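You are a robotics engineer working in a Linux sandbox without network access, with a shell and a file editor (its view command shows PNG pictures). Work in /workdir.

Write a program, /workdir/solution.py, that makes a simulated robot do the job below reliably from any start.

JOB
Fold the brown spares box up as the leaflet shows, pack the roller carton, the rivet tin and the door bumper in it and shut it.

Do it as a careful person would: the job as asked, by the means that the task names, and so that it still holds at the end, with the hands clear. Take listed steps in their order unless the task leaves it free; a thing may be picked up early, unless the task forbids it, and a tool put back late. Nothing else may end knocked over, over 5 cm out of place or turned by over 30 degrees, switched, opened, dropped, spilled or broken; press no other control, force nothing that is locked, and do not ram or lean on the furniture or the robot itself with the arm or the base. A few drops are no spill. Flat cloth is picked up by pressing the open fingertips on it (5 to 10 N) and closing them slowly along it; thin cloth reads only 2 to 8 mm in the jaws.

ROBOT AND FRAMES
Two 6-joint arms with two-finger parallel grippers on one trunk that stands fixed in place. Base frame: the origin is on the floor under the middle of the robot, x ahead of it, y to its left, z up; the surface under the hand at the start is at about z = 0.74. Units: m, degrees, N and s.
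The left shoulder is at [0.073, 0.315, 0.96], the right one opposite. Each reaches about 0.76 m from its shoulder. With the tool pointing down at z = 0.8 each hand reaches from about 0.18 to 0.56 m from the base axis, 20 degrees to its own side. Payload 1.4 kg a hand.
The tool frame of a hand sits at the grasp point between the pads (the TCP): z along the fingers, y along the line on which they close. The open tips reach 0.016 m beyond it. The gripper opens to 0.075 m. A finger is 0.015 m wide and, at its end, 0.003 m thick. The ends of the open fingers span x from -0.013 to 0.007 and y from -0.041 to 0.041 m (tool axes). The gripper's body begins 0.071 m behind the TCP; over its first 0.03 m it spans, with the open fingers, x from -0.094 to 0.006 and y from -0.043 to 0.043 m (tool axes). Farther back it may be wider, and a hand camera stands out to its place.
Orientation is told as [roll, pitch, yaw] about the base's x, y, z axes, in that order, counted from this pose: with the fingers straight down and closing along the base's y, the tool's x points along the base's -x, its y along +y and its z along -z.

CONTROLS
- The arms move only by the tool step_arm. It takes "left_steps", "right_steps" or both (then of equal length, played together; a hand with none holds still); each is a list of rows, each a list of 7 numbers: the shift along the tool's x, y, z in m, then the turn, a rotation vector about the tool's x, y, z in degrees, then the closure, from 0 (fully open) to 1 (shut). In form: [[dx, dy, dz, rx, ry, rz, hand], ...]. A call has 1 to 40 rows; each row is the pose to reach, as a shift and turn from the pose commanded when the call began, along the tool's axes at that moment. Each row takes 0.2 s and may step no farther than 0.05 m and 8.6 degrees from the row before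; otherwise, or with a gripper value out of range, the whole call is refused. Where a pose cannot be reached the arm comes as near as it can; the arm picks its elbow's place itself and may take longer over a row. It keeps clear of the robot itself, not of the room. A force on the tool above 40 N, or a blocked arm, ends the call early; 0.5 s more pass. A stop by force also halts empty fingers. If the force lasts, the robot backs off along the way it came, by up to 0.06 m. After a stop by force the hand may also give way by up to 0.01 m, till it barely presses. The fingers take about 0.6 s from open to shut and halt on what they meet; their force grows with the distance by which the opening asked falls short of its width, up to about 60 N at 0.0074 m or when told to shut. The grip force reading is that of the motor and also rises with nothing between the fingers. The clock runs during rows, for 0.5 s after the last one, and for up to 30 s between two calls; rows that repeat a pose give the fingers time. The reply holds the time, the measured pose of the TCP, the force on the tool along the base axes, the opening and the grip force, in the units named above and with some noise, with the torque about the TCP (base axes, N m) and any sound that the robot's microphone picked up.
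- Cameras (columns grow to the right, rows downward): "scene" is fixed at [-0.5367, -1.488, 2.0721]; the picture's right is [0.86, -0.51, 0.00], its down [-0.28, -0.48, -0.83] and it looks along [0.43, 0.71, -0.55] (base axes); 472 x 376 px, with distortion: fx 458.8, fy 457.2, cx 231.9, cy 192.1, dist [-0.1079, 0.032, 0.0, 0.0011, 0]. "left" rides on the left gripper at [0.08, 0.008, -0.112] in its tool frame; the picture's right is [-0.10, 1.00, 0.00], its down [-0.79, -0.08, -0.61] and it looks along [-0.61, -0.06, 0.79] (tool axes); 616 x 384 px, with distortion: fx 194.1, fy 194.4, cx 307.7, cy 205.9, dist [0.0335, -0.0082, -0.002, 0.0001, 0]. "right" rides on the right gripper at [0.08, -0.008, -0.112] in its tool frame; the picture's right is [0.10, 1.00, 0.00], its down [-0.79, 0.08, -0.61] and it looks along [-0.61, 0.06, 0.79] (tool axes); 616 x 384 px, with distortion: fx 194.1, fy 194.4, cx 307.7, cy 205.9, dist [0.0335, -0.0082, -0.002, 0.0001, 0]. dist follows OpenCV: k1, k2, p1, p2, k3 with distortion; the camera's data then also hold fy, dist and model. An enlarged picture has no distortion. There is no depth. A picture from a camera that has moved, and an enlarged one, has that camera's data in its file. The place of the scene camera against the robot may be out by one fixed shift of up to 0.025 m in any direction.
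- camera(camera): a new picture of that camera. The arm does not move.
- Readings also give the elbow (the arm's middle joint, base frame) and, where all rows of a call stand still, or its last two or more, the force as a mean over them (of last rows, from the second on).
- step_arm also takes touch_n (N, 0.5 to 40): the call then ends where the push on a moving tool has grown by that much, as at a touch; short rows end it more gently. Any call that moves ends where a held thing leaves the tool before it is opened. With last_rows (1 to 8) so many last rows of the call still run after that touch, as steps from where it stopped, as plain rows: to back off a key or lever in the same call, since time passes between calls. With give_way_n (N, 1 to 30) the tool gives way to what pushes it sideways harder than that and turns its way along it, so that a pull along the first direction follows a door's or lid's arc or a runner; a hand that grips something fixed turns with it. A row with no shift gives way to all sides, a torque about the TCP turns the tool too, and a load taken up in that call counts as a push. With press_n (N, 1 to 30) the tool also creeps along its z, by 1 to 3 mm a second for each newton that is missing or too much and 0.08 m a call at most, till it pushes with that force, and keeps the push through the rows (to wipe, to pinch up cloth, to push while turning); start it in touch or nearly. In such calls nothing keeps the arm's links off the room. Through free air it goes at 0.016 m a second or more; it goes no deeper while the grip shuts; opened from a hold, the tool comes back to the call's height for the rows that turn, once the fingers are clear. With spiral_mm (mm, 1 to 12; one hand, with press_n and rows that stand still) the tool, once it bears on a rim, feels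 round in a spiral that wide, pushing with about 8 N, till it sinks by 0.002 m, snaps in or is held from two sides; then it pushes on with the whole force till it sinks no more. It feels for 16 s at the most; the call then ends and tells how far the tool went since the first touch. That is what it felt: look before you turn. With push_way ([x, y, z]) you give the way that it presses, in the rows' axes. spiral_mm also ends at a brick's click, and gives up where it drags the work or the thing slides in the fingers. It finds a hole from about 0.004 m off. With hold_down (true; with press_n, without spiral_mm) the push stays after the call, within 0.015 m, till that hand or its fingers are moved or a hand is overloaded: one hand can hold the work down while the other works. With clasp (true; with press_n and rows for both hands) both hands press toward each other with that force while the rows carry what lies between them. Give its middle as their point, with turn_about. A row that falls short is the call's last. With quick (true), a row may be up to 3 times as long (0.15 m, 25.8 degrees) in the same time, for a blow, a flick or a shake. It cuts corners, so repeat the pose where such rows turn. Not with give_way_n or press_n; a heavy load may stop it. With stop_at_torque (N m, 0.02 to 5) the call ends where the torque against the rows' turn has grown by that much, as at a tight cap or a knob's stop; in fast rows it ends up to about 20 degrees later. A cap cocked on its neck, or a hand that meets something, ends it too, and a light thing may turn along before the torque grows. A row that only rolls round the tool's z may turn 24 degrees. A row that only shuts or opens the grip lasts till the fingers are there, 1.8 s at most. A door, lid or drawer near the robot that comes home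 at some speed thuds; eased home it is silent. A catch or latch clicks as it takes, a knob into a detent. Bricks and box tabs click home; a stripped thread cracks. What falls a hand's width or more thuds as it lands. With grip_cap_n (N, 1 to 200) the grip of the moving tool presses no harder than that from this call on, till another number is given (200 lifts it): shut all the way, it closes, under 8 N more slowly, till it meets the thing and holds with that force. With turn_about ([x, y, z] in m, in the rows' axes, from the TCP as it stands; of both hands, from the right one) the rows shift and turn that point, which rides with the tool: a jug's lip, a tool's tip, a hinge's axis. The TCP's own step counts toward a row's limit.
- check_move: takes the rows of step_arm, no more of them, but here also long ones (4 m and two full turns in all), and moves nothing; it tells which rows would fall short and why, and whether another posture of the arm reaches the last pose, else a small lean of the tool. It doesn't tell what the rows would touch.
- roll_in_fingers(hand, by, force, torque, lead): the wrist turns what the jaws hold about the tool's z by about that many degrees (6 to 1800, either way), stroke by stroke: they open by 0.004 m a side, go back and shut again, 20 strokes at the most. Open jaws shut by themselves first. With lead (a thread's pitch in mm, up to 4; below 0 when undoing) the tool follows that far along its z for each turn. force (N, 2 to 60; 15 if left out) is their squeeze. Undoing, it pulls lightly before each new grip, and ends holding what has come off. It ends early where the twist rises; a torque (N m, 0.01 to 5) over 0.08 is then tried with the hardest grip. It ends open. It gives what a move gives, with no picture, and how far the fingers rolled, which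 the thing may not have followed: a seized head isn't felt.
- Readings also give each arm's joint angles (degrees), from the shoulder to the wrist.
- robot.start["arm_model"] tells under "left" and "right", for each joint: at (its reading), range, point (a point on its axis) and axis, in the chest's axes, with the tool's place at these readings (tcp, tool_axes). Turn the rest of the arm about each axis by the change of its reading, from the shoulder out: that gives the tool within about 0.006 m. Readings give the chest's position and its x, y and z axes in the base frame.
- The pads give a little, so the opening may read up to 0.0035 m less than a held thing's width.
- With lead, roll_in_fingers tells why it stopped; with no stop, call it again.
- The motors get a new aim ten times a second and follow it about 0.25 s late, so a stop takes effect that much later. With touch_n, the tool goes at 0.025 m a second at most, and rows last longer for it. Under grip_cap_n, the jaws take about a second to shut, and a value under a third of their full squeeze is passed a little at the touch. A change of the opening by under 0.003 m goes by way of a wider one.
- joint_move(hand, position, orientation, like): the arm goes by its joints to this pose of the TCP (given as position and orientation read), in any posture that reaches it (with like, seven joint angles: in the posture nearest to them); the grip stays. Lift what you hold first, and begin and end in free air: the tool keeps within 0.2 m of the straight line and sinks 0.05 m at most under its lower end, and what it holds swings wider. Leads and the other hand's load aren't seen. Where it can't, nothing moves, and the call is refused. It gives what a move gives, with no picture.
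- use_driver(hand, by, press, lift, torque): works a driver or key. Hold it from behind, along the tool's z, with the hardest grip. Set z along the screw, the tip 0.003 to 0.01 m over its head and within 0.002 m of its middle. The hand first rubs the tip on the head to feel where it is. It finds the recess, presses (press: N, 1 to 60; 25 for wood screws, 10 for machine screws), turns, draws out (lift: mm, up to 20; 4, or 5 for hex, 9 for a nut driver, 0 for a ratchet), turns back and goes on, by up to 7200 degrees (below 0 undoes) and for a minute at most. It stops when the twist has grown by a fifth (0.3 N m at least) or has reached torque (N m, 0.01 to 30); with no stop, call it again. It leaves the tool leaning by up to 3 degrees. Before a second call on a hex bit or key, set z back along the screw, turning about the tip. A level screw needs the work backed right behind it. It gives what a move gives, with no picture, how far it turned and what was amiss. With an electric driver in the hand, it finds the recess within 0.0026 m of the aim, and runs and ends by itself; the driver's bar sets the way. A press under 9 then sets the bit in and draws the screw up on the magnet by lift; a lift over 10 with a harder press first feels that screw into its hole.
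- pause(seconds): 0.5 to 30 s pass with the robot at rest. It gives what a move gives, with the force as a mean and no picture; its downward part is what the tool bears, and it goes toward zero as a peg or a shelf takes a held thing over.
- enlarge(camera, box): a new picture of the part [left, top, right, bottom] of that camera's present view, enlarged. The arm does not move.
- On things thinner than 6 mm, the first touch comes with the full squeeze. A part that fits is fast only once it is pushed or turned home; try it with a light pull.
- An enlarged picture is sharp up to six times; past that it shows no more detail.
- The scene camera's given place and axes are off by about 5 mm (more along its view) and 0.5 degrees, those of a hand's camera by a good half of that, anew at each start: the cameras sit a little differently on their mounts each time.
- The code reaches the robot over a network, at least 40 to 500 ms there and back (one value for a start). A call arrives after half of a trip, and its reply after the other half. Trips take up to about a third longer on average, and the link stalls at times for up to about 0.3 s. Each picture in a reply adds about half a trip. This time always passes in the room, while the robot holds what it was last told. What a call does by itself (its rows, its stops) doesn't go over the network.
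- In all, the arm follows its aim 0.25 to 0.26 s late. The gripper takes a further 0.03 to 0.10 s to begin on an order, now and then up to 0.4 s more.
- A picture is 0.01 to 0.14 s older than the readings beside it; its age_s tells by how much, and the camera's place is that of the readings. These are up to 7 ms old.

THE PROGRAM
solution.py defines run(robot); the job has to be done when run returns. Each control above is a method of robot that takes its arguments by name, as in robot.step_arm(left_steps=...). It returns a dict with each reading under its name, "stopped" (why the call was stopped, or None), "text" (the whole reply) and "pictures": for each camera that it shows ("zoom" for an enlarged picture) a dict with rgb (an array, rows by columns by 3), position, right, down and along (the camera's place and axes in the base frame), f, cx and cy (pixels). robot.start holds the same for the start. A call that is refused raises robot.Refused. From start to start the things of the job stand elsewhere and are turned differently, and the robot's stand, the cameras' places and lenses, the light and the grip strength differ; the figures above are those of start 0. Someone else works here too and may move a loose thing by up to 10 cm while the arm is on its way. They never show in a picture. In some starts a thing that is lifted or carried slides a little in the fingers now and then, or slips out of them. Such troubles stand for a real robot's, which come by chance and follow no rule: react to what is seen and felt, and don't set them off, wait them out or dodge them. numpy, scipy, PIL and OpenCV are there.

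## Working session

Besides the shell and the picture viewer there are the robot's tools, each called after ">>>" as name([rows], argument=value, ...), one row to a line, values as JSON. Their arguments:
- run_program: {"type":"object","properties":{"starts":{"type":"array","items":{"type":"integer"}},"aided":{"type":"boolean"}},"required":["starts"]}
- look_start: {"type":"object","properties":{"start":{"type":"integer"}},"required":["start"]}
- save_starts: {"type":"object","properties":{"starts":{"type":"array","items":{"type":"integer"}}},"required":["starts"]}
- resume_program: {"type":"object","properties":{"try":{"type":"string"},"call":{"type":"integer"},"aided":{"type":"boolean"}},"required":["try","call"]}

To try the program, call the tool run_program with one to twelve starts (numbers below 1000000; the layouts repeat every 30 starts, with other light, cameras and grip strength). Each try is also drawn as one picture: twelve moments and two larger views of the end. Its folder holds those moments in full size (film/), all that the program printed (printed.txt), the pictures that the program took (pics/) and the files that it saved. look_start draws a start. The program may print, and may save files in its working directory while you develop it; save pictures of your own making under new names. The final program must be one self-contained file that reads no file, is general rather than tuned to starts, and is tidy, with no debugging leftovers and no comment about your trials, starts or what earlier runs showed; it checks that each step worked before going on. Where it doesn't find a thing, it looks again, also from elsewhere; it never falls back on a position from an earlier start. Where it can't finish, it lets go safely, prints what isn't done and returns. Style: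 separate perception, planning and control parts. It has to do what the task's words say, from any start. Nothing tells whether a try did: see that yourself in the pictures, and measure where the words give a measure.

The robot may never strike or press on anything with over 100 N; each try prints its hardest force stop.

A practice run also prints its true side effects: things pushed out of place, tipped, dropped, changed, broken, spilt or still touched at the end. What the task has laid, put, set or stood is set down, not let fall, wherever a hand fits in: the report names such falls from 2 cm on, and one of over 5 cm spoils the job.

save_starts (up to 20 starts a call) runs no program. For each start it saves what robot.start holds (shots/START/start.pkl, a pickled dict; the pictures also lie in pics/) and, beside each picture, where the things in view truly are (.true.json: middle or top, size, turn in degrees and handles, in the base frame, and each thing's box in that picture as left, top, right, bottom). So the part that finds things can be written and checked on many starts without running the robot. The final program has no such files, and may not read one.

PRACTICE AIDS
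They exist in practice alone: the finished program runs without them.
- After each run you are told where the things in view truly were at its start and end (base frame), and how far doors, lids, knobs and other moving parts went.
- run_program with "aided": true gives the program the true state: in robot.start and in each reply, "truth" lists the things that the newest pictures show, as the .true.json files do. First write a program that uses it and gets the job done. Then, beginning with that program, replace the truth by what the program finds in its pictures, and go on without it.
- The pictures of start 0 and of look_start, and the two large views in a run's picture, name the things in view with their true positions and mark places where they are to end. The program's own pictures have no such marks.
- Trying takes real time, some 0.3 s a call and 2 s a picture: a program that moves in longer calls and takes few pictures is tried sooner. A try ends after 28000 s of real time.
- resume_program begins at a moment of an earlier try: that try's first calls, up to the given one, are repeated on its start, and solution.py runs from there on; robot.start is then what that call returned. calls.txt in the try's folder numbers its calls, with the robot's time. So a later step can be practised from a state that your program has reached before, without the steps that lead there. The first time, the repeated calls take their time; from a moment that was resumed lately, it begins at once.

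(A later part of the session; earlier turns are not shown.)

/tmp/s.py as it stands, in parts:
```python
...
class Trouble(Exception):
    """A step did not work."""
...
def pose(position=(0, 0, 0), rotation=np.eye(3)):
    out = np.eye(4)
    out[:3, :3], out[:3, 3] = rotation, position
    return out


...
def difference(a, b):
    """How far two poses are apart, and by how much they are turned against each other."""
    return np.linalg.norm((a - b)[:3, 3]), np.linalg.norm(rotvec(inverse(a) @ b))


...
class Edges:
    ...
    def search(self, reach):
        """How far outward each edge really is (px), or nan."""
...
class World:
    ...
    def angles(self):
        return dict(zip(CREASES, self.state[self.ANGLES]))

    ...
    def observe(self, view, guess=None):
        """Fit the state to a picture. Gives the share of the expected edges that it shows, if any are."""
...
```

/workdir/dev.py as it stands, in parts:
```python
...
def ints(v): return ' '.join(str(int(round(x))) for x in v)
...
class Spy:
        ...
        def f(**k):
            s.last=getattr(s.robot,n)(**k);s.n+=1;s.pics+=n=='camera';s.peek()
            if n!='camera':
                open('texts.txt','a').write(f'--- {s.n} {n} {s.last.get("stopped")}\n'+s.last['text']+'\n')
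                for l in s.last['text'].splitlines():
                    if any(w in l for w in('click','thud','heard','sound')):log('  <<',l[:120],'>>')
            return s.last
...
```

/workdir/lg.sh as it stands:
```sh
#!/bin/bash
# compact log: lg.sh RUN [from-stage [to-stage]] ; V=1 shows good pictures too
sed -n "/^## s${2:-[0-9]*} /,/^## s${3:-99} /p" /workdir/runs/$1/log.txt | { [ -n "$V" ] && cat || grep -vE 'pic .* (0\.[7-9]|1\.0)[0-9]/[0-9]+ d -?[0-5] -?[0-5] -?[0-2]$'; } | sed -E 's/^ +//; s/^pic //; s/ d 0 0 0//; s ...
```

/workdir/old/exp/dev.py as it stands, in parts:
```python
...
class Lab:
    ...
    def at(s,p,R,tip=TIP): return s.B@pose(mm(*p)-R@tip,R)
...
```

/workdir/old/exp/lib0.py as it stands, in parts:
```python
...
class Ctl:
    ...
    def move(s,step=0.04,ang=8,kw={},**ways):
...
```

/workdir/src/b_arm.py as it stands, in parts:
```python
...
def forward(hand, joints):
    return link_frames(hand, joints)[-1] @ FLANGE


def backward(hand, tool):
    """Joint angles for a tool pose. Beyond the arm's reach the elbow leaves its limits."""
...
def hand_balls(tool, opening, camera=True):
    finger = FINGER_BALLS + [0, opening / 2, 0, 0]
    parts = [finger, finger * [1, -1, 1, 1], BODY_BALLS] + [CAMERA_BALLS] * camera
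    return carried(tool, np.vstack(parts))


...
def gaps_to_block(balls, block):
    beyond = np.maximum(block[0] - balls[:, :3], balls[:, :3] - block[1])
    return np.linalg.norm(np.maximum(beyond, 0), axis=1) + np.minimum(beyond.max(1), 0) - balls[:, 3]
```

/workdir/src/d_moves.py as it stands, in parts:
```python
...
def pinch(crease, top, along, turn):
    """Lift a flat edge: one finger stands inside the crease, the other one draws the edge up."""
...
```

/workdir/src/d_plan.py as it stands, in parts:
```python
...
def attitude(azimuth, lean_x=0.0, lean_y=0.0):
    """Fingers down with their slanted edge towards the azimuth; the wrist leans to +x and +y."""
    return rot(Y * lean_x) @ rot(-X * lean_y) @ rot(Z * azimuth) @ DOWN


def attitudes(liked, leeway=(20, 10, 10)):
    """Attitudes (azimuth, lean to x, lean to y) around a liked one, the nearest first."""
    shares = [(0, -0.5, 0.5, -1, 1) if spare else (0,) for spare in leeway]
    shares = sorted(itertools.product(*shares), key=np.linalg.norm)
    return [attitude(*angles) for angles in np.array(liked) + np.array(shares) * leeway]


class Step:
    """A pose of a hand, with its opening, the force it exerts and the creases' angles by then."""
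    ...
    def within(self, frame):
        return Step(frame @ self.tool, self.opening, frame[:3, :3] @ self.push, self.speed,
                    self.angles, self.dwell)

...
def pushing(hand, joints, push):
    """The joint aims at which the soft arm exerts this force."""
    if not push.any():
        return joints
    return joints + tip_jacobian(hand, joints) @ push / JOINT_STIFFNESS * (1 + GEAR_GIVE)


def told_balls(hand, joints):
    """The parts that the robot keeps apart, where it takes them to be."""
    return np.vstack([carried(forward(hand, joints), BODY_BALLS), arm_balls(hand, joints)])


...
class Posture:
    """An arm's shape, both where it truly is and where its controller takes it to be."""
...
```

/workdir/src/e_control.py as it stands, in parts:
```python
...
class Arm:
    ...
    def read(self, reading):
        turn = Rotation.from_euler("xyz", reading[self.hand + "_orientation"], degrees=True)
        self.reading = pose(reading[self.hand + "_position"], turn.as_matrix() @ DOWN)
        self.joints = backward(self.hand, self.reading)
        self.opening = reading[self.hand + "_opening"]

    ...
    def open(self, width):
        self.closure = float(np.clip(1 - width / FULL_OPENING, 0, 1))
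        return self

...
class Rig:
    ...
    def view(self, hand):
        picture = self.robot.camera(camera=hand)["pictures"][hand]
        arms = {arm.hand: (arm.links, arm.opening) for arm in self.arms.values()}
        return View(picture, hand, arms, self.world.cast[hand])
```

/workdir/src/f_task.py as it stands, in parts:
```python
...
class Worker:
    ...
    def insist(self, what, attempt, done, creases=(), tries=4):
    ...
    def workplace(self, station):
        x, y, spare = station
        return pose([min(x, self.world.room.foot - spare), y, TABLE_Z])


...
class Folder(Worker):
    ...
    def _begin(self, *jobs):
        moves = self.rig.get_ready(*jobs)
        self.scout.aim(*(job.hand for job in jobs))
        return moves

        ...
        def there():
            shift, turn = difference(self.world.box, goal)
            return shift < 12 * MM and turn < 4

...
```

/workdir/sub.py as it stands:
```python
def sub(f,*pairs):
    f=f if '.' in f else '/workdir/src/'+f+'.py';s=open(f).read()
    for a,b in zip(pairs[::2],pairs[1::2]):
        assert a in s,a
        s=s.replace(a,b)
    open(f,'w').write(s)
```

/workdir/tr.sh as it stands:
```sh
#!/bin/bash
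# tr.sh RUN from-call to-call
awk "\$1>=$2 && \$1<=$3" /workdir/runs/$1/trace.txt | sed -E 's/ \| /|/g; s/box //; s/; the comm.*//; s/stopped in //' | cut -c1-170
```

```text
truly, parts that move: brown spares box wall top turns from 90 (shut) to 0 (open) degrees: -0 at the start, -0 to 96.6 on the way, 81.3 at the end; brown spares box inner wall turns from 90 (shut) to 0 (open) degrees: -0 at the start, -0 to 102.3 on the way, 97.8 at the end; brown spares box back wall turns from 90 (shut) to 0 (open) degrees: -0 at the start, -1.7 to 90.5 on the way, 89.1 at the end; brown spares box front wall turns from 90 (shut) to 0 (open) degrees: -0 at the start, -0.2 to 94.7 on the way, 89.5 at the end; brown spares box lid turns from 90 (shut) to 0 (open) degrees: 0 at the start, -0.2 to 93.6 on the way, 93.6 at the end; brown spares box right back ear turns from 90 (shut) to 0 (open) degrees: 0 at the start, -1 to 151.7 on the way, 89.6 at the end; brown spares box right lid wing turns from 90 (shut) to 0 (open) degrees: 0 at the start, 0 to 157.2 on the way, 93.2 at the end; brown spares box left front ear turns from 90 (shut) to 0 (open) degrees: -0 at the start, -4.2 to 133.9 on the way, 89.6 at the end
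finished 897.8 front=90/90 top=72/81 inner=100/98 back=96/89 lid=81/94 flap=86/86 side+=87/90 front ear+=82/90 back ear+=86/90 wing+=91/92 side-=87/90 front ear-=85/90 back ear-=87/90 wing-=93/93

start 10: the program ran to its end; ended at 1027 s after 423 calls; force stops 2, the hardest at 40 N; side effects: none; picture: runs/075_start10/film.png
truly, at the start (base frame, m): brown spares box middle [0.362, 0.024, 0.741], turned 169.0 degrees; roller carton middle [0.4, 0.404, 0.751], turned -26.0 degrees; brown spares box inside top [0.361, 0.022, 0.743], turned 169.0 degrees; rivet tin middle [0.49, 0.319, 0.75], turned -178.0 degrees; door bumper middle [0.335, -0.389, 0.75], turned 24.0 degrees; brown spares box right back ear middle [0.226, -0.053, 0.741], turned to 0.0 degrees (shut 90.0, open 0.0); brown spares box inner wall middle [0.394, 0.183, 0.741], turned to -0.0 degrees (shut 90.0, open 0.0); brown spares box wall top middle [0.388, 0.155, 0.741], turned to -0.0 degrees (shut 90.0, open 0.0); brown spares box back wall middle [0.341, -0.077, 0.741], turned to -0.0 degrees (shut 90.0, open 0.0); brown spares box front wall middle [0.382, 0.125, 0.741], turned to -0.0 degrees (shut 90.0, open 0.0); brown spares box right front ear middle [0.266, 0.148, 0.741], turned to -0.0 degrees (shut 90.0, open 0.0); brown spares box right side middle [0.246, 0.048, 0.741], turned to 0.0 degrees (shut 90.0, open 0.0); brown spares box right lid wing middle [0.216, -0.155, 0.741], turned to 0.0 degrees (shut 90.0, open 0.0); brown spares box lid middle [0.322, -0.173, 0.741], turned to 0.0 degrees (shut 90.0, open 0.0); brown spares box left front ear middle [0.498, 0.101, 0.741], turned to -0.0 degrees (shut 90.0, open 0.0); brown spares box left back ear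 middle [0.457, -0.1, 0.741], turned to 0.0 degrees (shut 90.0, open 0.0)
truly, at the end (base frame, m): brown spares box middle [0.358, 0.074, 0.741], turned 179.0 degrees; brown spares box wall top middle [0.359, 0.148, 0.795], turned to 79.7 degrees (shut 90.0, open 0.0); brown spares box front wall middle [0.359, 0.151, 0.768], turned to 89.6 degrees (shut 90.0, open 0.0); brown spares box right front ear middle [0.296, 0.149, 0.768], turned to 89.6 degrees (shut 90.0, open 0.0); brown spares box inner wall middle [0.359, 0.144, 0.77], turned to 99.4 degrees (shut 90.0, open 0.0); brown spares box lid middle [0.358, 0.069, 0.791], turned to 92.7 degrees (shut 90.0, open 0.0); brown spares box right lid wing middle [0.272, 0.073, 0.771], turned to 92.8 degrees (shut 90.0, open 0.0); brown spares box right side middle [0.266, 0.076, 0.768], turned to 89.5 degrees (shut 90.0, open 0.0); brown spares box left side middle [0.449, 0.073, 0.768], turned to 89.5 degrees (shut 90.0, open 0.0); brown spares box back wall middle [0.356, -0.002, 0.768], turned to 90.0 degrees (shut 90.0, open 0.0); strike plunger middle [0.275, -0.595, 0.745], turned -87.0 degrees; leaflet middle [0.606, 0.052, 0.885], turned -87.0 degrees; drive hub middle [0.278, -0.645, 0.748], turned -95.0 degrees; detent block middle [0.345, -0.67, 0.747], turned -86.0 degrees
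truly, parts that move: brown spares box right back ear turns from 90 (shut) to 0 (open) degrees: 0 at the start, -3.1 to 151.3 on the way, 89.6 at the end; brown spares box inner wall turns from 90 (shut) to 0 (open) degrees: -0 at the start, -0 to 107.4 on the way, 99.4 at the end; brown spares box wall top turns from 90 (shut) to 0 (open) degrees: -0 at the start, -0 to 97.1 on the way, 79.7 at the end; brown spares box back wall turns from 90 (shut) to 0 (open) degrees: -0 at the start, -0.8 to 90.5 on the way, 90 at the end; brown spares box front wall turns from 90 (shut) to 0 (open) degrees: -0 at the start, -0.2 to 94.6 on the way, 89.6 at the end; brown spares box right front ear turns from 90 (shut) to 0 (open) degrees: -0 at the start, -3.2 to 134.3 on the way, 89.6 at the end; brown spares box right side turns from 90 (shut) to 0 (open) degrees: 0 at the start, 0 to 136.1 on the way, 89.5 at the end; brown spares box right lid wing turns from 90 (shut) to 0 (open) degrees: 0 at the start, 0 to 156.4 on the way, 92.8 at the end
lifting the edge of the wing-: a move was cut short (stopped in row 14 (right hand): the force on the tool passed its limit at 40 N (the readings are from after the stop); the commanded pose is now the measured one)
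lifting the edge of the wing-: a move was cut short (stopped in row 15 (right hand): the force on the tool passed its limit at 40 N (the readings are from after the stop); the commanded pose is now the measured one)
finished 1004.4 front=90/90 top=94/80 inner=95/99 back=98/90 lid=81/93 flap=84/88 side+=87/90 front ear+=84/90 back ear+=86/90 wing+=91/92 side-=87/90 front ear-=84/90 back ear-=85/90 wing-=93/93
```

```bash
cd /workdir; ./lg.sh 075_start16 9 10; ./lg.sh 075_start29 0 5;  ./lg.sh 075_start15 13 14; cat tf.sh
```

```text
## s9 call 211;# locking front wall 211 t467;lag finger s 2 4 -1;232 l 0.11/141 d 1 0 0;233 r 0.08/156 d -1 0 0;fit False box 371 4 -1 err 3 -16 0.0 front=0/86 top=0/56 inner=16/82 side+=78/88 front ear+=78/89 side-=77/88 front ear-=79/89;box 387 31 -1 err 2 1 -0.0 front=52/53 top=77/43 inner=26/64;carton 397 286 ov 0.85 sh 0.85 err 4 -1 -1;tin 504 259 ov 0.89 sh 0.89 err 1 -3 0;bumper 286 257 err 3 -1 2;# locking front wall 241 t585;# sliding box 241 t585;box 372 -8 -0 err 3 2 -0.1 top=76/43 inner=27/64;lag finger s 0 13 -26;!! locking front wall: finger slipped on wall;box 372 -9 -0 err 2 1 0.1 front=48/49 top=100/44 inner=11/60;carton 395 285 ov 0.81 sh 0.81 err 2 -2 1;tin 503 260 ov 0.89 sh 0.89 err 0 -2 0;bumper 285 257 err 2 -1 2;!! STOPPED at 9 lock front wall locking front wall;
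## s0 call 0;9 r 0.96/332 d -13 12 -1;2 l 0.93/253 d 18 10 -5;8 l 0.87/190 d -2 -6 0;carton 424 273 ov 0.81 sh 0.81 err -14 16 11;tin 231 135 err -13 6 0;bumper 330 -436 ov 0.89 sh 0.92 err 13 15 1;box 364 -68 -7 err -8 13 2.3 ;carton 421 271 ov 0.90 sh 0.74 err -17 14 1;tin 230 137 err -14 8 0;bumper 328 -438 ov 0.86 sh 0.86 err 11 13 1;room 175 690 525 -545 405 -308 153;gauge [-6.2 13.7  0. ] [-0.  -0.   2.3]
s1 call 43;# moving tin aside 43 t63;tin 244 128 err 0 -1 0;!! moving tin aside: a move was cut short (left hand out of reach, approached as far as arm can: row 4 (row 4: arm would meet robot's body; short by 0.013 m and 0.0 degrees));box 364 -68 -7 err 0 0 -0.0 ;carton 439 254 ov 0.77 sh 0.77 err 1 -3 1;tin 244 127 err 0 -2 0;bumper 316 -450 ov 0.87 sh 0.87 err -1 1 -1;# moving tin aside 58 t93;tin 244 126 err 0 -3 0;!! moving tin aside: a move was cut short (left hand out of reach, approached as far as arm can: row 3 (row 3: arm would meet robot's body; short by 0.017 m and 0.0 degrees));box 364 -68 -7 err -1 0 -0.1 ;carton 439 253 ov 0.78 sh 0.78 err 1 -4 1;tin 244 127 err 0 -2 0;bumper 316 -451 ov 0.87 sh 0.87 err -1 0 -5;# moving tin aside 73 t125;tin 244 128 err 0 -1 0;tin 351 324 err 0 -2 0;# moving bumper aside 80 t158;bumper 318 -451 err 1 0 1;bumper 354 -15 ov 0.89 sh 0.97 err 0 0 -1;# moving bumper aside 88 t183;bumper 355 -16 ov 0.89 sh 0.96 err 1 -1 -3;bumper 528 335 err 2 1 -0
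s2 call 96;# lifting edge of inner 96 t211;# sliding box 96 t211;box 353 -36 -3 err 0 2 -0.1 ;box 353 -33 -3 err 0 1 -0.1 inner=11/6
s3 call 117;# folding side+ 117 t246;# lifting edge of side+ 117 t246;box 354 -33 -2 err 1 0 0.2 side+=7/8;box 352 -33 -4 err 2 1 -0.0 side+=79/80
s4 call 143;# folding side- 143 t304;# lifting edge of side- 143 t304;# sliding box 143 t304;box 377 -33 -2 err 1 0 -0.1 ;!! lifting edge of side-: a move was cut short (left hand out of reach, approached as far as arm can: row 9 (row 9: arm would meet robot's body; short by 0.015 m and 3.0 degrees));box 377 -33 -2 err -1 0 -0.0 side-=1/0;carton 438 254 ov 0.77 sh 0.77 err 0 -3 1;tin 351 325 ov 0.88 sh 0.88 err 0 -1 0;bumper 524 329 ov 0.87 sh 0.97 err -2 -5 2;# lifting edge of side- 167 t343;!! lifting edge of side-: a move was cut short (left hand out of reach, approached as far as arm can: row 8 (row 8: arm would meet robot's body; short by 0.011 m and 2.0 degrees));box 377 -33 -2 err -1 0 0.0 side-=0/0;carton 440 255 ov 0.82 sh 0.82 err 2 -2 11;tin 350 324 ov 0.88 sh 0.88 err -1 -2 0;bumper 525 328 ov 0.88 sh 0.97 err -1 -6 -0;# lifting edge of side- 182 t376;!! lifting edge of side-: a move was cut short (left hand out of reach, approached as far as arm can: row 8 (row 8: arm would meet robot's body; short by 0.011 m and 2.0 degrees));box 377 -33 -2 err -1 0 0.0 side-=0/0;carton 440 257 ov 0.82 sh 0.82 err 2 0 9;tin 351 325 ov 0.88 sh 0.88 err 0 -1 0;bumper 525 328 ov 0.88 sh 0.97 err -1 -6 -0;# lifting edge of side- 197 t407;!! lifting edge of side-: a move was cut short (left hand out of reach, approached as far as arm can: row 8 (row 8: arm would meet robot's body; short by 0.01 m and 2.0 degrees));box 377 -33 -2 err -1 0 0.0 side-=-0/0;carton 439 255 ov 0.81 sh 0.81 err 1 -2 5;tin 351 323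 ov 0.88 sh 0.88 err 0 -3 0;bumper 524 327 ov 0.88 sh 0.97 err -2 -7 -0;# lifting edge of side- 212 t441;!! lifting edge of side-: a move was cut short (left hand out of reach, approached as far as arm can: row 8 (row 8: arm would meet robot's body; short by 0.009 m and 2.0 degrees));box 377 -33 -2 err -1 0 -0.0 side-=1/0;carton 439 252 ov 0.82 sh 0.82 err 1 -5 1;tin 351 323 ov 0.89 sh 0.89 err 0 -3 0;bumper 526 329 ov 0.87 sh 0.97 err 0 -5 -0;!! STOPPED at 4 fold sides lifting edge of side-;
## s13 call 319;# raising back wall 319 t706;box 378 71 -0 err 0 -1 0.2 top=87/81 inner=89/98 back=19/0 lid=-0/11 ;# raising back wall 328 t732;333 r 0.35/80 d 1 1 0;!! raising back wall: box is not as it was;box 378 71 0 err -1 0 0.0 top=87/81 inner=89/98 back=18/20 lid=1/-0 flap=62/61 ;carton 480 392 err 2 0 -1;tin 345 329 ov 0.87 sh 0.87 err 0 -3 0;bumper 373 427 ov 0.90 sh 0.76 err 2 -3 5;# raising back wall 343 t764;349 r 0.41/85;!! raising back wall: box is not as it was;box 378 71 0 err -1 0 0.2 top=87/81 inner=89/98 back=15/20 lid=6/-0 flap=56/61 ;carton 480 393 err 2 1 1;tin 344 329 ov 0.87 sh 0.87 err -1 -3 0;bumper 371 427 ov 0.91 sh 0.77 err 0 -3 5;!! STOPPED at 13 raise back wall raising back wall;
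#!/bin/bash
./tr.sh $1 $2 $3 | sed -E 's/\|r -[0-9]+ -[0-9]+ [0-9]+ op [0-9] ln -?[0-9]+//; s/\|[0-9]+ -?[0-9]+ -?[0-9]+ err/|/' | awk -F'|' '{n=split($NF,a," "); r=""; for(i=15;i<=n&&i<17;i++)r=r" "a[i]; $NF=a[1]" "a[2]" "a[3]" b"a[4]" s"a[7]" "a[11] r; print}' OFS='|'
```

```bash
cd /workdir && ./tf.sh 075_start16 211 270; echo; grep "^## s9 " runs/075_start{17,6}/log.txt;  ./tf.sh 075_start6 170 196 | tail -16;  ./lg.sh 075_start16 2 3; ./tf.sh 075_start16 88 100; sed -n '/^--- 154 /,/^--- 158 /p' runs/075_start29/texts.txt | grep -E "^---|left_(pos|ori|joint|open)|reach" | cut -c1-200; ./tr.sh 075_start29 152 160 | cut -c1-100
```

```text
212 l -67 82 85 op 0 ln 3| 0 1 0.3|0 2 14 b0 s80 79
213 l 0 197 38 op 0 ln 42| 0 1 0.3|0 2 14 b0 s80 79
214 r -13 -33 73 op 0 ln -22| 0 1 0.4|0 2 14 b0 s80 79
217 r -12 -32 3 op 0 ln -22| 1 3 0.1|0 2 14 b0 s80 79
218 l -1 64 67 op 50 ln 16| 1 3 0.2|94 22 40 b0 s76 76
219 r -59 -71 36 op 2 ln 1| 1 3 -0.3|90 27 43 b0 s89 76
220 r -50 -72 26 op 2 ln 1| 1 3 -0.1|90 28 43 b0 s89 92
221 l 2 62 50 op 34 ln 27| 1 4 0.4|90 42 55 b0 s86 92
222 r -38 -166 112 op 0 ln -15| 1 4 0.4|90 42 55 b0 s86 87
223 l 0 61 3 op 31 ln 0| 3 -3 0.1|88 80 75 b0 s88 88
224 l 1 71 3 op 14 ln 0| 2 -3 0.1|90 69 105 b0 s88 88
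225 l 1 73 3 op 11 ln 1| 0 1 -0.0|90 71 107 b0 s88 88
226 l 2 73 3 op 11 ln 0| 1 0 -0.3|90 72 107 b0 s88 88
227 l 2 72 3 op 12 ln 1| 2 0 -0.4|90 70 108 b0 s88 88
228 l 1 73 3 op 9 ln 0| 4 -1 0.0|90 71 109 b0 s88 88
229 l 1 73 3 op 11 ln 0| 3 -1 -0.3|90 70 108 b0 s88 88
230 l 1 72 3 op 12 ln 0| 3 -1 0.0|90 70 108 b0 s88 88
231 l 0 58 84 op 42 ln -0| 3 -16 0.0|86 56 82 b-1 s88 88
234 l -73 305 244 op 75 ln -0| -12 -44 -0.1|86 43 64 b0 s81 81
235 r -61 -358 241 op 75 ln -0| -12 -44 -0.1|53 43 64 b0 s81 81
238 l -41 144 232 op 75 ln -0| -12 -44 0.0|53 43 64 b0 s81 81
239 r -32 -195 233 op 75 ln -0| -12 -44 -0.0|53 43 64 b0 s81 81
242 l -37 142 233 op 0 ln 0| 2 1 -0.0|53 43 64 b0 s81 81
243 l 6 0 75 op 0 ln 15| 3 1 0.0|53 43 64 b0 s81 81
244 r -32 -192 234 op 0 ln -1| 3 1 0.0|53 43 64 b0 s81 81
245 r 2 -195 73 op 0 ln -10| 3 1 0.0|53 43 64 b0 s81 81
248 l 3 0 5 op 0 ln 15|r 3 -194 4 op 0 ln -10| 3 1 -0.2|53 43 64 b0 s81 81
249 l 0 -5 5 op 0 ln 14|r 2 -201 5 op 0 ln -10| 18 40 -0.7|51 43 64 b0 s81 81
250 l 1 -2 72 op 0 ln 14|r 0 -199 73 op 0 ln -10| 0 -5 0.6|51 43 64 b0 s81 81
253 l 2 113 93 op 20 ln 30| 3 2 -0.1|51 43 64 b0 s81 81
254 r -6 -32 72 op 0 ln -22| 3 2 -0.1|51 43 64 b0 s81 81
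257 r -9 -33 4 op 0 ln -22| 3 1 0.0|51 43 64 b0 s81 81
258 l 3 52 68 op 54 ln 19| 3 1 0.1|70 54 56 b0 s85 85
259 l -1 78 119 op 69 ln 15| 3 1 -0.0|49 44 60 b0 s81 81
260 r -17 -49 81 op 15 ln -22| 3 1 -0.0|49 44 60 b0 s81 81
261 l -57 344 245 op 75 ln -0| 3 1 -0.0|49 44 60 b0 s81 81
262 r -47 -319 239 op 75 ln 0| 3 1 -0.0|49 44 60 b0 s81 81
265 l -24 183 232 op 75 ln -0| 3 2 -0.0|49 44 60 b0 s81 81
266 r -19 -156 233 op 75 ln -0| 3 1 -0.0|49 44 60 b0 s81 81
269 l -41 305 224 op 75 ln -0| 2 1 0.0|49 44 60 b0 s81 81
270 r -36 -292 226 op 75 ln 2| 2 1 0.1|49 44 60 b0 s81 81

runs/075_start17/log.txt:## s9 call 207 cpu 61
runs/075_start6/log.txt:## s9 call 187 cpu 52
173 r 1 -165 4 op 0 ln -15| 2 0 0.0|0 2 8 b0 s80 80
174 l 67 40 36 op 2 ln -13| 2 0 0.0|1 2 8 b-2 s79 80
175 l 67 83 81 op 30 ln 4| 2 0 0.0|0 2 8 b0 s79 80
176 r 2 -164 74 op 0 ln -16| 2 0 0.0|0 2 8 b0 s79 80
179 l -108 114 78 op 45 ln 11| 1 1 0.1|0 2 8 b0 s79 80
182 r 0 -164 4 op 0 ln -16| 1 1 0.2|0 2 8 b0 s79 80
183 l -68 44 34 op 3 ln -9| 3 0 -0.2|0 2 8 b-1 s79 79
184 l -66 84 85 op 30 ln 3| 3 0 -0.2|0 2 8 b-1 s79 80
185 r 2 -164 74 op 0 ln -16| 3 0 -0.2|0 2 8 b-1 s79 80
188 l -65 82 86 op 0 ln 3| 1 0 0.2|0 2 8 b-1 s79 80
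189 l 0 196 36 op 0 ln 42| 1 0 0.2|0 2 8 b-1 s79 80
190 r -12 -35 73 op 0 ln -22| 1 0 0.1|0 2 8 b-1 s79 80
193 r -10 -33 5 op 0 ln -22| 2 1 0.1|0 2 8 b0 s79 80
194 l 1 65 65 op 50 ln 16| 2 1 0.1|95 34 27 b0 s75 75
195 r -57 -74 37 op 2 ln 0| 2 1 -0.2|90 43 26 b0 s89 76
196 r -49 -75 28 op 2 ln 0| 2 2 0.1|90 43 26 b0 s89 91
## s2 call 63;# lifting edge of inner 63 t137;# sliding box 63 t137;box 377 -20 -1 err 0 0 -0.2 ;!! lifting edge of inner: a move was cut short (stopped in row 10 (left hand): force on tool passed its limit at 40 N (the readings are from after stop); commanded pose is now measured one);box 377 -19 -1 err 1 0 0.1 inner=6/6;carton 396 286 ov 0.87 sh 0.87 err 3 -1 1;tin 503 259 err 0 -3 0;bumper 283 256 err 0 -2 2;# lifting edge of inner 90 t191;box 377 -16 -1 err 1 0 -0.0 inner=16/14
s3 call 99;
88 r -23 -145 235 op 75 ln -0| 1 0 0.1|0 0 6 b0 s0 0
91 r -47 -282 225 op 75 ln 2| 1 0 0.1|0 0 6 b0 s0 0
92 l -30 191 234 op 70 ln 0| 1 0 0.1|0 0 6 b0 s0 0
93 l 1 159 33 op 70 ln 3| 1 0 0.1|0 0 6 b0 s0 0
95 l 0 154 2 op 58 ln 2| 1 -3 0.0|0 1 7 b0 s0 0
96 l -1 152 19 op 51 ln -34| 1 -3 0.1|0 8 38 b0 s0 0
97 l 2 158 59 op 69 ln -8| 2 -3 0.0|0 2 14 b0 s0 0
100 l -52 314 222 op 75 ln -0| 1 0 -0.0|0 2 14 b0 s0 0
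--- 154 step_arm None
left_position: [0.2447, -0.0218, 0.8007]
left_orientation: [3.8, -13.8, -93.5]
left_opening: 0.0749
left_joint angles: [61.8, 28.5, 0.0, 111.2, 26.6, 86.1, -30.7]
--- 156 step_arm None
left_position: [0.2409, -0.0188, 0.7667]
left_orientation: [3.4, -13.4, -93.7]
left_opening: 0.0749
left_joint angles: [62.1, 32.8, 0.0, 113.7, 20.2, 86.0, -30.7]
left hand out of reach, approached as far as the arm can: row 9 (row 9: the arm would meet the robot's body; short by 0.015 m and 3.0 degrees)
--- 157 joint_move None
left_position: [0.242, -0.0196, 0.7682]
left_orientation: [3.7, -13.5, -93.7]
left_opening: 0.0749
left_joint angles: [62.1, 32.7, 0.0, 113.6, 20.3, 86.1, -30.7]
--- 158 joint_move None
153 r -35 -269 222 op 75 ln 1|377 -33 -2 err 1 0 -0.1|0 3 6 0 0 0 80 -1 -1 0 0 0 0 0 
154 l -115 30 32 op 75 ln 6|377 -33 -2 err 1 0 -0.1|0 3 6 0 0 0 80 -1 -1 0 0 0 0 0 
156 l -116 30 2 op 75 ln 6|377 -33 -2 err 0 0 -0.1|0 3 6 0 0 0 80 -1 -1 0 0 0 0 0 
157 377 -33 -2 err 0 0 -0.1|0 3 6 0 0 0 80 -1 -1 0 0 0 0 0 
158 377 -33 -2 err 0 0 -0.1|0 3 6 0 0 0 80 -1 -1 0 0 0 0 0 
159 l -119 37 78 op 75 ln 5|377 -33 -2 err 0 -1 -0.2|0 3 6 0 0 0 80 -1 -1 0 0 0 0 0 
160 l -63 349 241 op 75 ln -0|377 -33 -2 err -1 0 -0.2|0 3 6 0 0 0 80 -1 -1 0 0 0 0 0 
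```

```bash
cd /workdir && cat t_fit.py; sed -n '/^class World/,/^class Chart/p' src/c_world.py
```

```text
"""t_fit.py RUN N.. : refit saved fit_box calls, draws pics/fit.png (red fit, green truth)"""
from dev import *
from PIL import Image
def draw(w,v,boxes):
    im=cv2.resize(np.asarray(Image.open(v.file).convert('RGB')),None,fx=1.5,fy=1.5);back=inverse(w.camera(v))
    for box,A,col in boxes:
        F=fold(A)
        for n,p in PANELS.items():
            o=np.vstack([np.linspace(a,b,8) for a,b in zip(p.outline,np.roll(p.outline,-1,0))]);P=apply(back@box@F[n],np.c_[o,np.full(len(o),.0014)])
            for a,b in zip(P,P[1:]):
                if v.shows(np.array([a,b])).all():cv2.line(im,*[tuple(map(int,q*1.5*16+4)) for q in v.project(np.array([a,b]))],col,1,cv2.LINE_AA,4)
    return im
if __name__=='__main__':
    run=sys.argv[1];rows=[]
    for n in sys.argv[2:]:
        w,vs,creases,spread,T,A,g=pickle.load(open(f'/workdir/runs/{run}/views/fit{n}.pkl','rb'))
        views=[load_view(run,v)[0] for v in vs];t=time.time()
        ok=fit_box(w,views,creases,spread);D=inverse(g@T)@w.box
        print(n,ok,D[:2,3]*1000,[(c,round(w.angles[c]),A[c],round(w.doubt(c),1)) for c in creases],round(time.time()-t,1))
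        rows.append(np.hstack([draw(w,v,[(g@T,A,(0,255,0)),(w.box,w.angles,(255,0,0))]) for v in views[:2]]))
    Image.fromarray(np.vstack(rows)).save('pics/fit.png')
class World:
    """What is known: the arms' errors, the box's pose and its creases, with their covariance."""

    ERRORS = {"left": slice(0, 17), "right": slice(23, 40)}
    SLACK = {"left": slice(17, 23), "right": slice(40, 46)}
    BOX, ANGLES = slice(46, 52), slice(52, 66)
    SLACK_SPREAD = np.array([0.1, 0.08, 0.1, 0.2, 0.2, 0.3])

    def __init__(self, things):
        self.state = np.zeros(66)
        spread = np.full(66, 0.3)
        for hand in HANDS:
            self.state[self.ERRORS[hand]] = ERROR_MEAN
            spread[self.ERRORS[hand]], spread[self.SLACK[hand]] = ERROR_SPREAD, self.SLACK_SPREAD
        spread[self.BOX] = 50, 50, 0.2, 0.1, 0.1, 10
        self.covariance = np.diag(spread ** 2)
        self.mount, self.cast, self.seen_from = {}, dict.fromkeys(HANDS, 1), {}
        self.room, self.things = None, things

    # ---- reading the state

    @property
    def box(self):
        x, y, z, roll, pitch, yaw = self.state[self.BOX]
        return pose(mm(x, y, z) + Z * TABLE_Z, rot([roll, pitch, 0]) @ rot(Z * yaw))

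    @property
    def angles(self):
        return dict(zip(CREASES, self.state[self.ANGLES]))

    def doubt(self, crease):
        return np.sqrt(np.diag(self.covariance)[self.ANGLES][CREASES.index(crease)])

    def tool(self, hand, joints):
        return true_pose(hand, joints + self.state[self.SLACK[hand]], self.state[self.ERRORS[hand]])

    def camera(self, view):
        return self.tool(view.hand, view.joints) @ self.mount[view.hand]

    def canvas(self, view):
        return Canvas(view, self.camera(view), self.arms_in(view))

    def joints_for(self, hand, tool):
        joints = backward(hand, tool)
        for _ in range(3):
            joints = backward(hand, tool @ inverse(self.tool(hand, joints)) @ forward(hand, joints))
        return joints

    def others(self, thing=None):
        return [other for other in self.things if other is not thing and other.frame is not None]

    def ground(self, place):
        """The height of what lies flat at this place: the table, or board on it."""
        local = apply(inverse(self.box), place)[None, :2]
        covered = any(inside_outline(PANELS[name].outline, local)[0]
                      for name, frame in fold(self.angles).items() if not raised(name, frame))
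        return TABLE_Z + BOARD * covered

    # ---- what the hands have done

    def place_box(self, frame):
        self.state[self.BOX] = *(frame[:2, 3] / MM), 0, 0, 0, heading(frame[:, 0])

    def loosen_box(self, shift, turn):
        self.covariance[self.BOX, self.BOX] += np.diag([shift / MM, shift / MM, 0, 0, 0, turn]) ** 2

    def expect(self, crease, angle, spread):
        index = self.ANGLES.start + CREASES.index(crease)
        self.covariance[index] = self.covariance[:, index] = 0
        self.state[index], self.covariance[index, index] = angle, spread ** 2

    def forget_slack(self, hand, joints):
        moved = np.abs(joints - self.seen_from.get(hand, joints)).max()
        kept, part = 0.9 * np.exp(-moved / 15), self.SLACK[hand]
        self.state[part] *= kept
        self.covariance[part] *= kept
        self.covariance[:, part] *= kept
        self.covariance[part, part] += np.diag(self.SLACK_SPREAD ** 2) * (1 - kept ** 2)
        self.seen_from[hand] = joints

    # ---- what the cameras show

    def observe(self, view, guess=None):
        """Fit the state to a picture. Gives the share of the expected edges that it shows, if any are."""
        self.forget_slack(view.hand, view.joints)
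        prior, firmness = self.state.copy(), np.linalg.inv(self.covariance)
        twists = self._camera_twists(view)
        reach = agreeing = None
        for turn in range(8):
            camera = self.camera(view)
            edges = Edges(view, camera, self.box, self.angles, self.arms_in(view))
            if len(edges.points) < 15:
                break
            slopes = self._slopes(edges, camera, twists)
            if reach is None:
                reach = np.clip(3 * np.sqrt((slopes @ self.covariance * slopes).sum(1).max()), 6, 24)
            if guess is not None and turn < 2:
                moved = apply(guess @ inverse(self.box), edges.points)
                offsets = ((view.project(moved) - edges.pixels) * edges.normal).sum(1)
                weights = np.full(len(offsets), 0.05)
            else:
                offsets = edges.search(reach)
                agreeing = (np.abs(offsets) < 1).mean()
                weights = np.nan_to_num(1 / (1 + (offsets / max(reach / 5, 0.6)) ** 2))
                reach = max(3, round(reach * 0.6))
            information = firmness + slopes.T * weights @ slopes
            pull = slopes.T @ np.nan_to_num(weights * offsets) + firmness @ (prior - self.state)
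            self.state += np.linalg.solve(information, pull)
        self.last = edges, (offsets if agreeing is not None else [])  # build: drop
        if agreeing is None or agreeing < 0.4:
            self.state = prior
        else:
            self.covariance = np.linalg.inv(information)
        return agreeing

    def arms_in(self, view):
        """The parts of the arms that may hide something from this camera."""
        parts = []
        for hand, (joints, opening) in view.arms.items():
            other = hand != view.hand
            parts += [hand_balls(self.tool(hand, joints), opening, camera=other)]
            parts += [arm_balls(hand, joints)] * other
        return np.vstack(parts)

    def _camera_twists(self, view):
        """Shift and turn (radians) of the camera for each unit of the state."""
        twists, camera = np.zeros((len(self.state), 6)), self.camera(view)
        for index in range(self.ERRORS[view.hand].start, self.SLACK[view.hand].stop):
            self.state[index] += 0.01
            moved = self.camera(view)
            self.state[index] -= 0.01
            twists[index] = *(moved - camera)[:3, 3], *np.radians(rotvec(moved @ inverse(camera)))
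        return twists / 0.01

    def _slopes(self, edges, camera, twists):
        """Pixels that each edge point moves outward for each unit of the state."""
        gradient, box = edges.gradient(), self.box

        def moments(point):
            return np.cross(edges.points - point, gradient)

        slopes = -np.hstack([gradient, moments(camera[:3, 3])]) @ twists.T
        slopes[:, self.BOX] = np.hstack([gradient * MM, np.radians(moments(box[:3, 3]))])
        frames = fold(self.angles)
        for k, crease in enumerate(CREASES):
            frame, panel = box @ frames[crease], PANELS[crease]
            turning = np.radians(moments(apply(frame, panel.pivot)) @ frame[:3, :3] @ panel.axis)
            slopes[:, self.ANGLES.start + k] = turning * HANGS_ON[edges.owner, k]
        return slopes


class Chart:
```

```bash
cd /workdir && cat > t_front.py <<'EOF'
import glob,re,sys
for d in sorted(sum([glob.glob(f'runs/{r}_*') for r in sys.argv[1:]],[])):
    L=open(d+'/log.txt').read();m=re.search(r'## s9 call (\d+)',L)
    if not m:continue
    a=int(m[1]);m=re.search(r'## s10 call (\d+)',L);b=int(m[1]) if m else a+22
    out=[]
    for l in open(d+'/trace.txt'):
        n=int(l.split()[0]);A=l.split('|')[-1].split()
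        if a<n<=b and re.match(r'\d+ l ',l) and (int(A[0])>60 or not out):out.append(f'{A[1]}/{A[2]}')
    print(d[5:8],d[14:],' '.join(dict.fromkeys(out)))
EOF
python t_front.py 072 073 075; grep -B12 "meet the robot" runs/075_start29/texts.txt | grep -E "left_(pos|ori)" | head -4
```

```text
072 1 2/9 34/30 71/30 97/57 70/108 76/102 80/99
072 12 1/10 33/31 66/28 97/56 70/108 70/107 77/102 81/98
072 18 3/7 32/26 72/25 97/60 76/103 78/101 80/99
072 19 2/8 31/27 70/29 97/56 70/108 70/109 76/103 78/102 80/100
072 23 3/7 38/23 77/20 97/56 78/101 82/98
072 25 1/8 32/29 75/25 96/56 78/102 81/98
072 27 2/7 37/25 74/24 97/60 76/103 80/99
072 3 3/7 34/25 72/26 97/55 69/93 70/105 77/102 81/98
072 5 3/6 32/23 74/19 97/55 75/104 78/101 80/99
073 1 3/8 37/26 74/28 97/56 78/101 80/99
073 11 3/7 34/25 71/23 96/57 70/105 77/102 80/99
073 12 0/11 31/32 69/29 97/55 70/107 78/101 81/98
073 13 3/6 39/24 74/24 97/58 80/99
073 15 2/9 33/28 72/26 97/56 77/102 81/98
073 18 4/5 39/20 75/20 97/56 76/103 80/99
073 3 2/9 31/28 71/27 97/57 70/108 78/102 80/100
073 4 3/6 37/22 75/22 96/61 76/103 80/99
073 6 2/7 36/26 80/22 97/56 78/102 81/98
073 7 1/7 39/26 72/27 97/57 77/102 81/98
073 8 3/7 32/25 72/22 97/56 77/102 81/98
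075 10 2/8 34/27 74/25 97/56 70/107 77/102 80/100
075 15 1/8 35/27 72/25 97/57 77/102 81/98
075 16 2/14 22/40 42/55 80/75 69/105 71/107 72/107 70/108 71/109 56/82
075 17 2/9 36/28 71/29 98/56 70/109 76/104 78/101 80/99
075 2 3/6 34/22 74/22 96/61 76/103 81/98
075 20 4/5 36/20 72/18 98/55 70/108 77/102 78/101 81/98
075 21 2/8 35/28 75/25 98/54 70/105 78/101 81/98
075 22 2/8 32/27 73/26 97/56 70/109 77/102 80/99
075 26 0/8 34/27 73/26 97/58 77/102 81/98
075 28 3/6 37/24 77/20 97/54 70/108 77/102 80/99
075 6 2/8 34/27 74/26 97/57 77/102 81/98
left_position: [0.2298, 0.1082, 0.8038]
left_orientation: [0.6, -7.8, -76.6]
left_position: [0.2295, 0.1069, 0.8091]
left_orientation: [0.1, -7.9, -72.7]
```

```bash
cd /workdir && cat > t_gap.py <<'EOF'
from dev import *
def T(p,o):return pose(p,Rotation.from_euler('xyz',o,degrees=True).as_matrix()@DOWN)
for p,o in [([0.2298, 0.1082, 0.8038],[0.6, -7.8, -76.6]),([0.2295, 0.1069, 0.8091],[0.1, -7.9, -72.7]),([0.2409, -0.0188, 0.7667],[3.4, -13.4, -93.7])]:
    j=backward('left',T(p,o));g=gaps_to_block(told_balls('left',j),PLATFORM);f=gaps_to_block(hand_balls(T(p,o),.075),PLATFORM)
    print(g.min()*1000,told_balls('left',j)[g.argmin()]*1000,f.min()*1000,f.argmin(),hand_balls(T(p,o),.075)[f.argmin()]*1000)
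for w in(5,10,15,20):
    k=pushing('left',j,-w*Z);print(w,gaps_to_block(told_balls('left',k),PLATFORM).min()*1000,gaps_to_block(hand_balls(forward('left',k),.075),PLATFORM).min()*1000,(forward('left',k)-forward('left',j))[:3,3]*1000)
print(FINGER_BALLS*1000)
EOF
python t_gap.py | head -40 | tr '\n' ';' | cut -c1-1800
```

```text
27.62016515479534 [193.4 106.3 881.3  12. ] 5.95413288465532 87 [179.4  97.  860.7  13.5];31.28048777555856 [193.9 102.9 886.8  12. ] 7.936080097321623 87 [180.4  92.6 866.4  13.5];14.325362422394804 [186.3 -85.  854.4  12. ] 9.10030693377965 91 [182.6 -79.  837.3  13.5];5 9.668716036739532 3.9725480296837046 [ -7.1  11.5 -10.9];10 4.823137123570391 0.037968231978324773 [-14.4  23.3 -21.1];15 -0.1655020920685972 -0.1655020920685972 [-21.8  35.4 -30.6];20 1.328213740766148 1.328213740766148 [-29.3  47.7 -39.3];[[  5.    1.5  14.    1.5]; [  0.8   1.5  14.    1.5]; [ -3.5   1.5  14.    1.5]; [  4.5   2.   10.    2. ]; [ -1.2   2.   10.    2. ]; [ -7.    2.   10.    2. ]; [  4.2   2.3   5.    2.3]; [  0.2   2.3   5.    2.3]; [ -3.8   2.3   5.    2.3]; [ -7.8   2.3   5.    2.3]; [-11.8   2.3   5.    2.3]; [  4.    2.5   0.    2.5]; [ -1.1   2.5   0.    2.5]; [ -6.2   2.5   0.    2.5]; [-11.4   2.5   0.    2.5]; [-16.5   2.5   0.    2.5]; [  3.3   3.3  -6.    3.3]; [ -2.8   3.3  -6.    3.3]; [ -8.8   3.3  -6.    3.3]; [-14.8   3.3  -6.    3.3]; [-20.8   3.3  -6.    3.3]; [  2.3   4.2 -13.    4.2]; [ -4.8   4.2 -13.    4.2]; [-11.8   4.2 -13.    4.2]; [-18.8   4.2 -13.    4.2]; [-25.8   4.2 -13.    4.2]; [  0.5   6.  -21.    6. ]; [ -7.4   6.  -21.    6. ]; [-15.2   6.  -21.    6. ]; [-23.1   6.  -21.    6. ]; [-31.    6.  -21.    6. ]; [ -1.    7.5 -30.    7.5]; [-10.4   7.5 -30.    7.5];
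```

```bash
cd /workdir && python - <<'EOF'
from sub import sub
sub('d_plan','''        self.told = told_balls(hand, self.aim)
''','''        self.told = told_balls(hand, self.aim)
        self.told_hand = hand_balls(forward(hand, self.aim), opening, camera=False)
''','for b in (self.true, self.told)) - 5 * MM','for b in (self.true, self.told_hand)) - 6 * MM')
EOF
cat > t_near.py <<'EOF'
from dev import *
import glob
ws={d[5:8]+d[14:-7]:pickle.load(open(d,'rb'))[0] for d in sorted(glob.glob('runs/07[235]_*/s4.pkl'))}
def rooms(w,hand,move,x,y):
    box=pose([x,y,TABLE_Z]);R={}
    for s in [p[-1] for p in move]+[move[1][4],move[3][0]]:
        for k,v in Posture.at(w,hand,s.within(box)).rooms(box,s.angles,True).items():R[k]=min(R.get(k,1),v)
    return R
if __name__=='__main__':
  for hand,crease,att,along,x,y in [('left','side-',(-90,0,10),30,.385,-.02),('left','side-',(-90,0,4),30,.385,-.02),('left','side-',(-90,0,14),30,.385,-.02),('left','side-',(-82,0,10),30,.385,-.02),('left','side-',(-90,0,10),30,.385,-.06),('left','side-',(-90,0,10),30,.385,.04),('right','side-',(90,0,-10),-30,.385,-.02),('right','wing-',(90,0,-10),-16,.383,.075),('right','wing-',(82,0,-10),-16,.383,.075)]:
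    R=[rooms(w,hand,pinch(crease,30,along,attitude(*att)),x,y) for w in ws.values()]
    print(hand,crease,att,x,y,*[k+' '+ints(np.percentile([r[k]*1000 for r in R],[0,10,50])) for k in('platform','joints')])
EOF
python t_near.py
```

```text
left side- (-90, 0, 10) 0.385 -0.02 platform 4 18 25 joints 73 80 90
left side- (-90, 0, 4) 0.385 -0.02 platform 9 25 32 joints 56 63 73
left side- (-90, 0, 14) 0.385 -0.02 platform 0 15 22 joints 84 91 102
left side- (-82, 0, 10) 0.385 -0.02 platform 16 25 31 joints 72 78 89
left side- (-90, 0, 10) 0.385 -0.06 platform 7 22 29 joints 64 69 73
left side- (-90, 0, 10) 0.385 0.04 platform 1 13 20 joints 82 89 99
right side- (90, 0, -10) 0.385 -0.02 platform 8 11 21 joints 86 90 98
right wing- (90, 0, -10) 0.383 0.075 platform 12 14 21 joints 82 83 86
right wing- (82, 0, -10) 0.383 0.075 platform 19 20 28 joints 85 86 89
```

```bash
cd /workdir && python - <<'EOF'
from sub import sub
sub('f_task','(0.387, -0.02, 0.15)','(0.387, -0.02, 0.143)','(0.383, 0.075, 0.15)','(0.383, 0.075, 0.14)',
'''        def there():
            shift, turn = difference(self.world.box, goal)
            return shift < 12 * MM and turn < 4

        def drag():
''','''        def there():
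            """Too far from the robot is better than too near. Each drag makes it less fussy."""
            shift, turn = difference(self.world.box, pose(4 * MM * X) @ goal)
            return shift < (10 + 2 * drags) * MM and turn < 4

        def drag():
            nonlocal drags
            drags += 1
''','''        goal = self.workplace(station)
''','''        goal, drags = self.workplace(station), 0
''',
'''        for hand in hands:
            agreeing = self.world.observe(self.rig.view(hand))
            if agreeing is not None and agreeing < 0.45:
                raise Trouble("the box is not as it was")
''','''        shares = [self.world.observe(self.rig.view(hand)) for hand in hands]
        if max([share for share in shares if share is not None], default=1) < 0.45:
            raise Trouble("the box is not as it was")
''',
'squeezes = itertools.cycle((14, 18, 12))','forces = itertools.cycle([(14, 20), (16, 18), (12, 17)])',
'''            leaning_along = attitudes(liked, (0, *4 * np.abs(PANELS[crease].axis[:2])))
            (_, catch, lift, leave), = self._begin(Job(edge.hand, partial(pinch, crease, top, along), leaning_along))
            arm.squeeze = next(squeezes)
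''','''            squeeze, weight = next(forces)
            turns = attitudes(liked, (7, *4 * np.abs(PANELS[crease].axis[:2])))
            (_, catch, lift, leave), = self._begin(Job(edge.hand, partial(pinch, crease, top, along, weight), turns))
            arm.squeeze = squeeze
''',
'''self.world.angles[crease] > 8

        self.insist(f"lifting''','''self.world.angles[crease] > (4.5 if crease == "inner" else 8)

        self.insist(f"lifting''')
sub('d_moves','def pinch(crease, top, along, turn):','def pinch(crease, top, along, weight, turn):',
'wide, weight = (inset + width + 9) * MM, -20 * Z','wide, down = (inset + width + 9) * MM, -weight * Z',
'wide, 20) + [Step(at(0), 0, weight, 0.03','wide, weight) + [Step(at(0), 0, down, 0.03','Step(at(angle), 0, weight, 0.05','Step(at(angle), 0, down, 0.05','wide), wide, weight, 0.03, dwell=0.2','wide), wide, down, 0.03, dwell=0.2')
EOF
grep -h -A3 "# sliding" runs/07[35]_*/log.txt | grep -o "fit True box [0-9]* -*[0-9]* -*[0-9]*" | awk '{printf "%s,%s,%s ", $4,$5,$6}' | cut -c1-1500; echo; grep -c "# lifting" runs/07[35]_*/log.txt | sed 's/runs.//; s/.log.txt//' | tr '\n' ' '; grep -h "# lifting" runs/07[35]_*/log.txt | awk '{print $7}' | sort | uniq -c | tr '\n' ' '
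```

```text
073_start1:5 073_start11:5 073_start12:6 073_start13:6 073_start15:6 073_start18:5 073_start2:0 073_start3:5 073_start4:6 073_start6:5 073_start7:9 073_start8:7 075_start10:9 075_start15:6 075_start16:4 075_start17:9 075_start2:6 075_start20:6 075_start21:7 075_start22:6 075_start26:7 075_start28:6 075_start29:7 075_start6:7      13 flap      24 inner      23 side+      27 side-      27 wing+      31 wing- 
```

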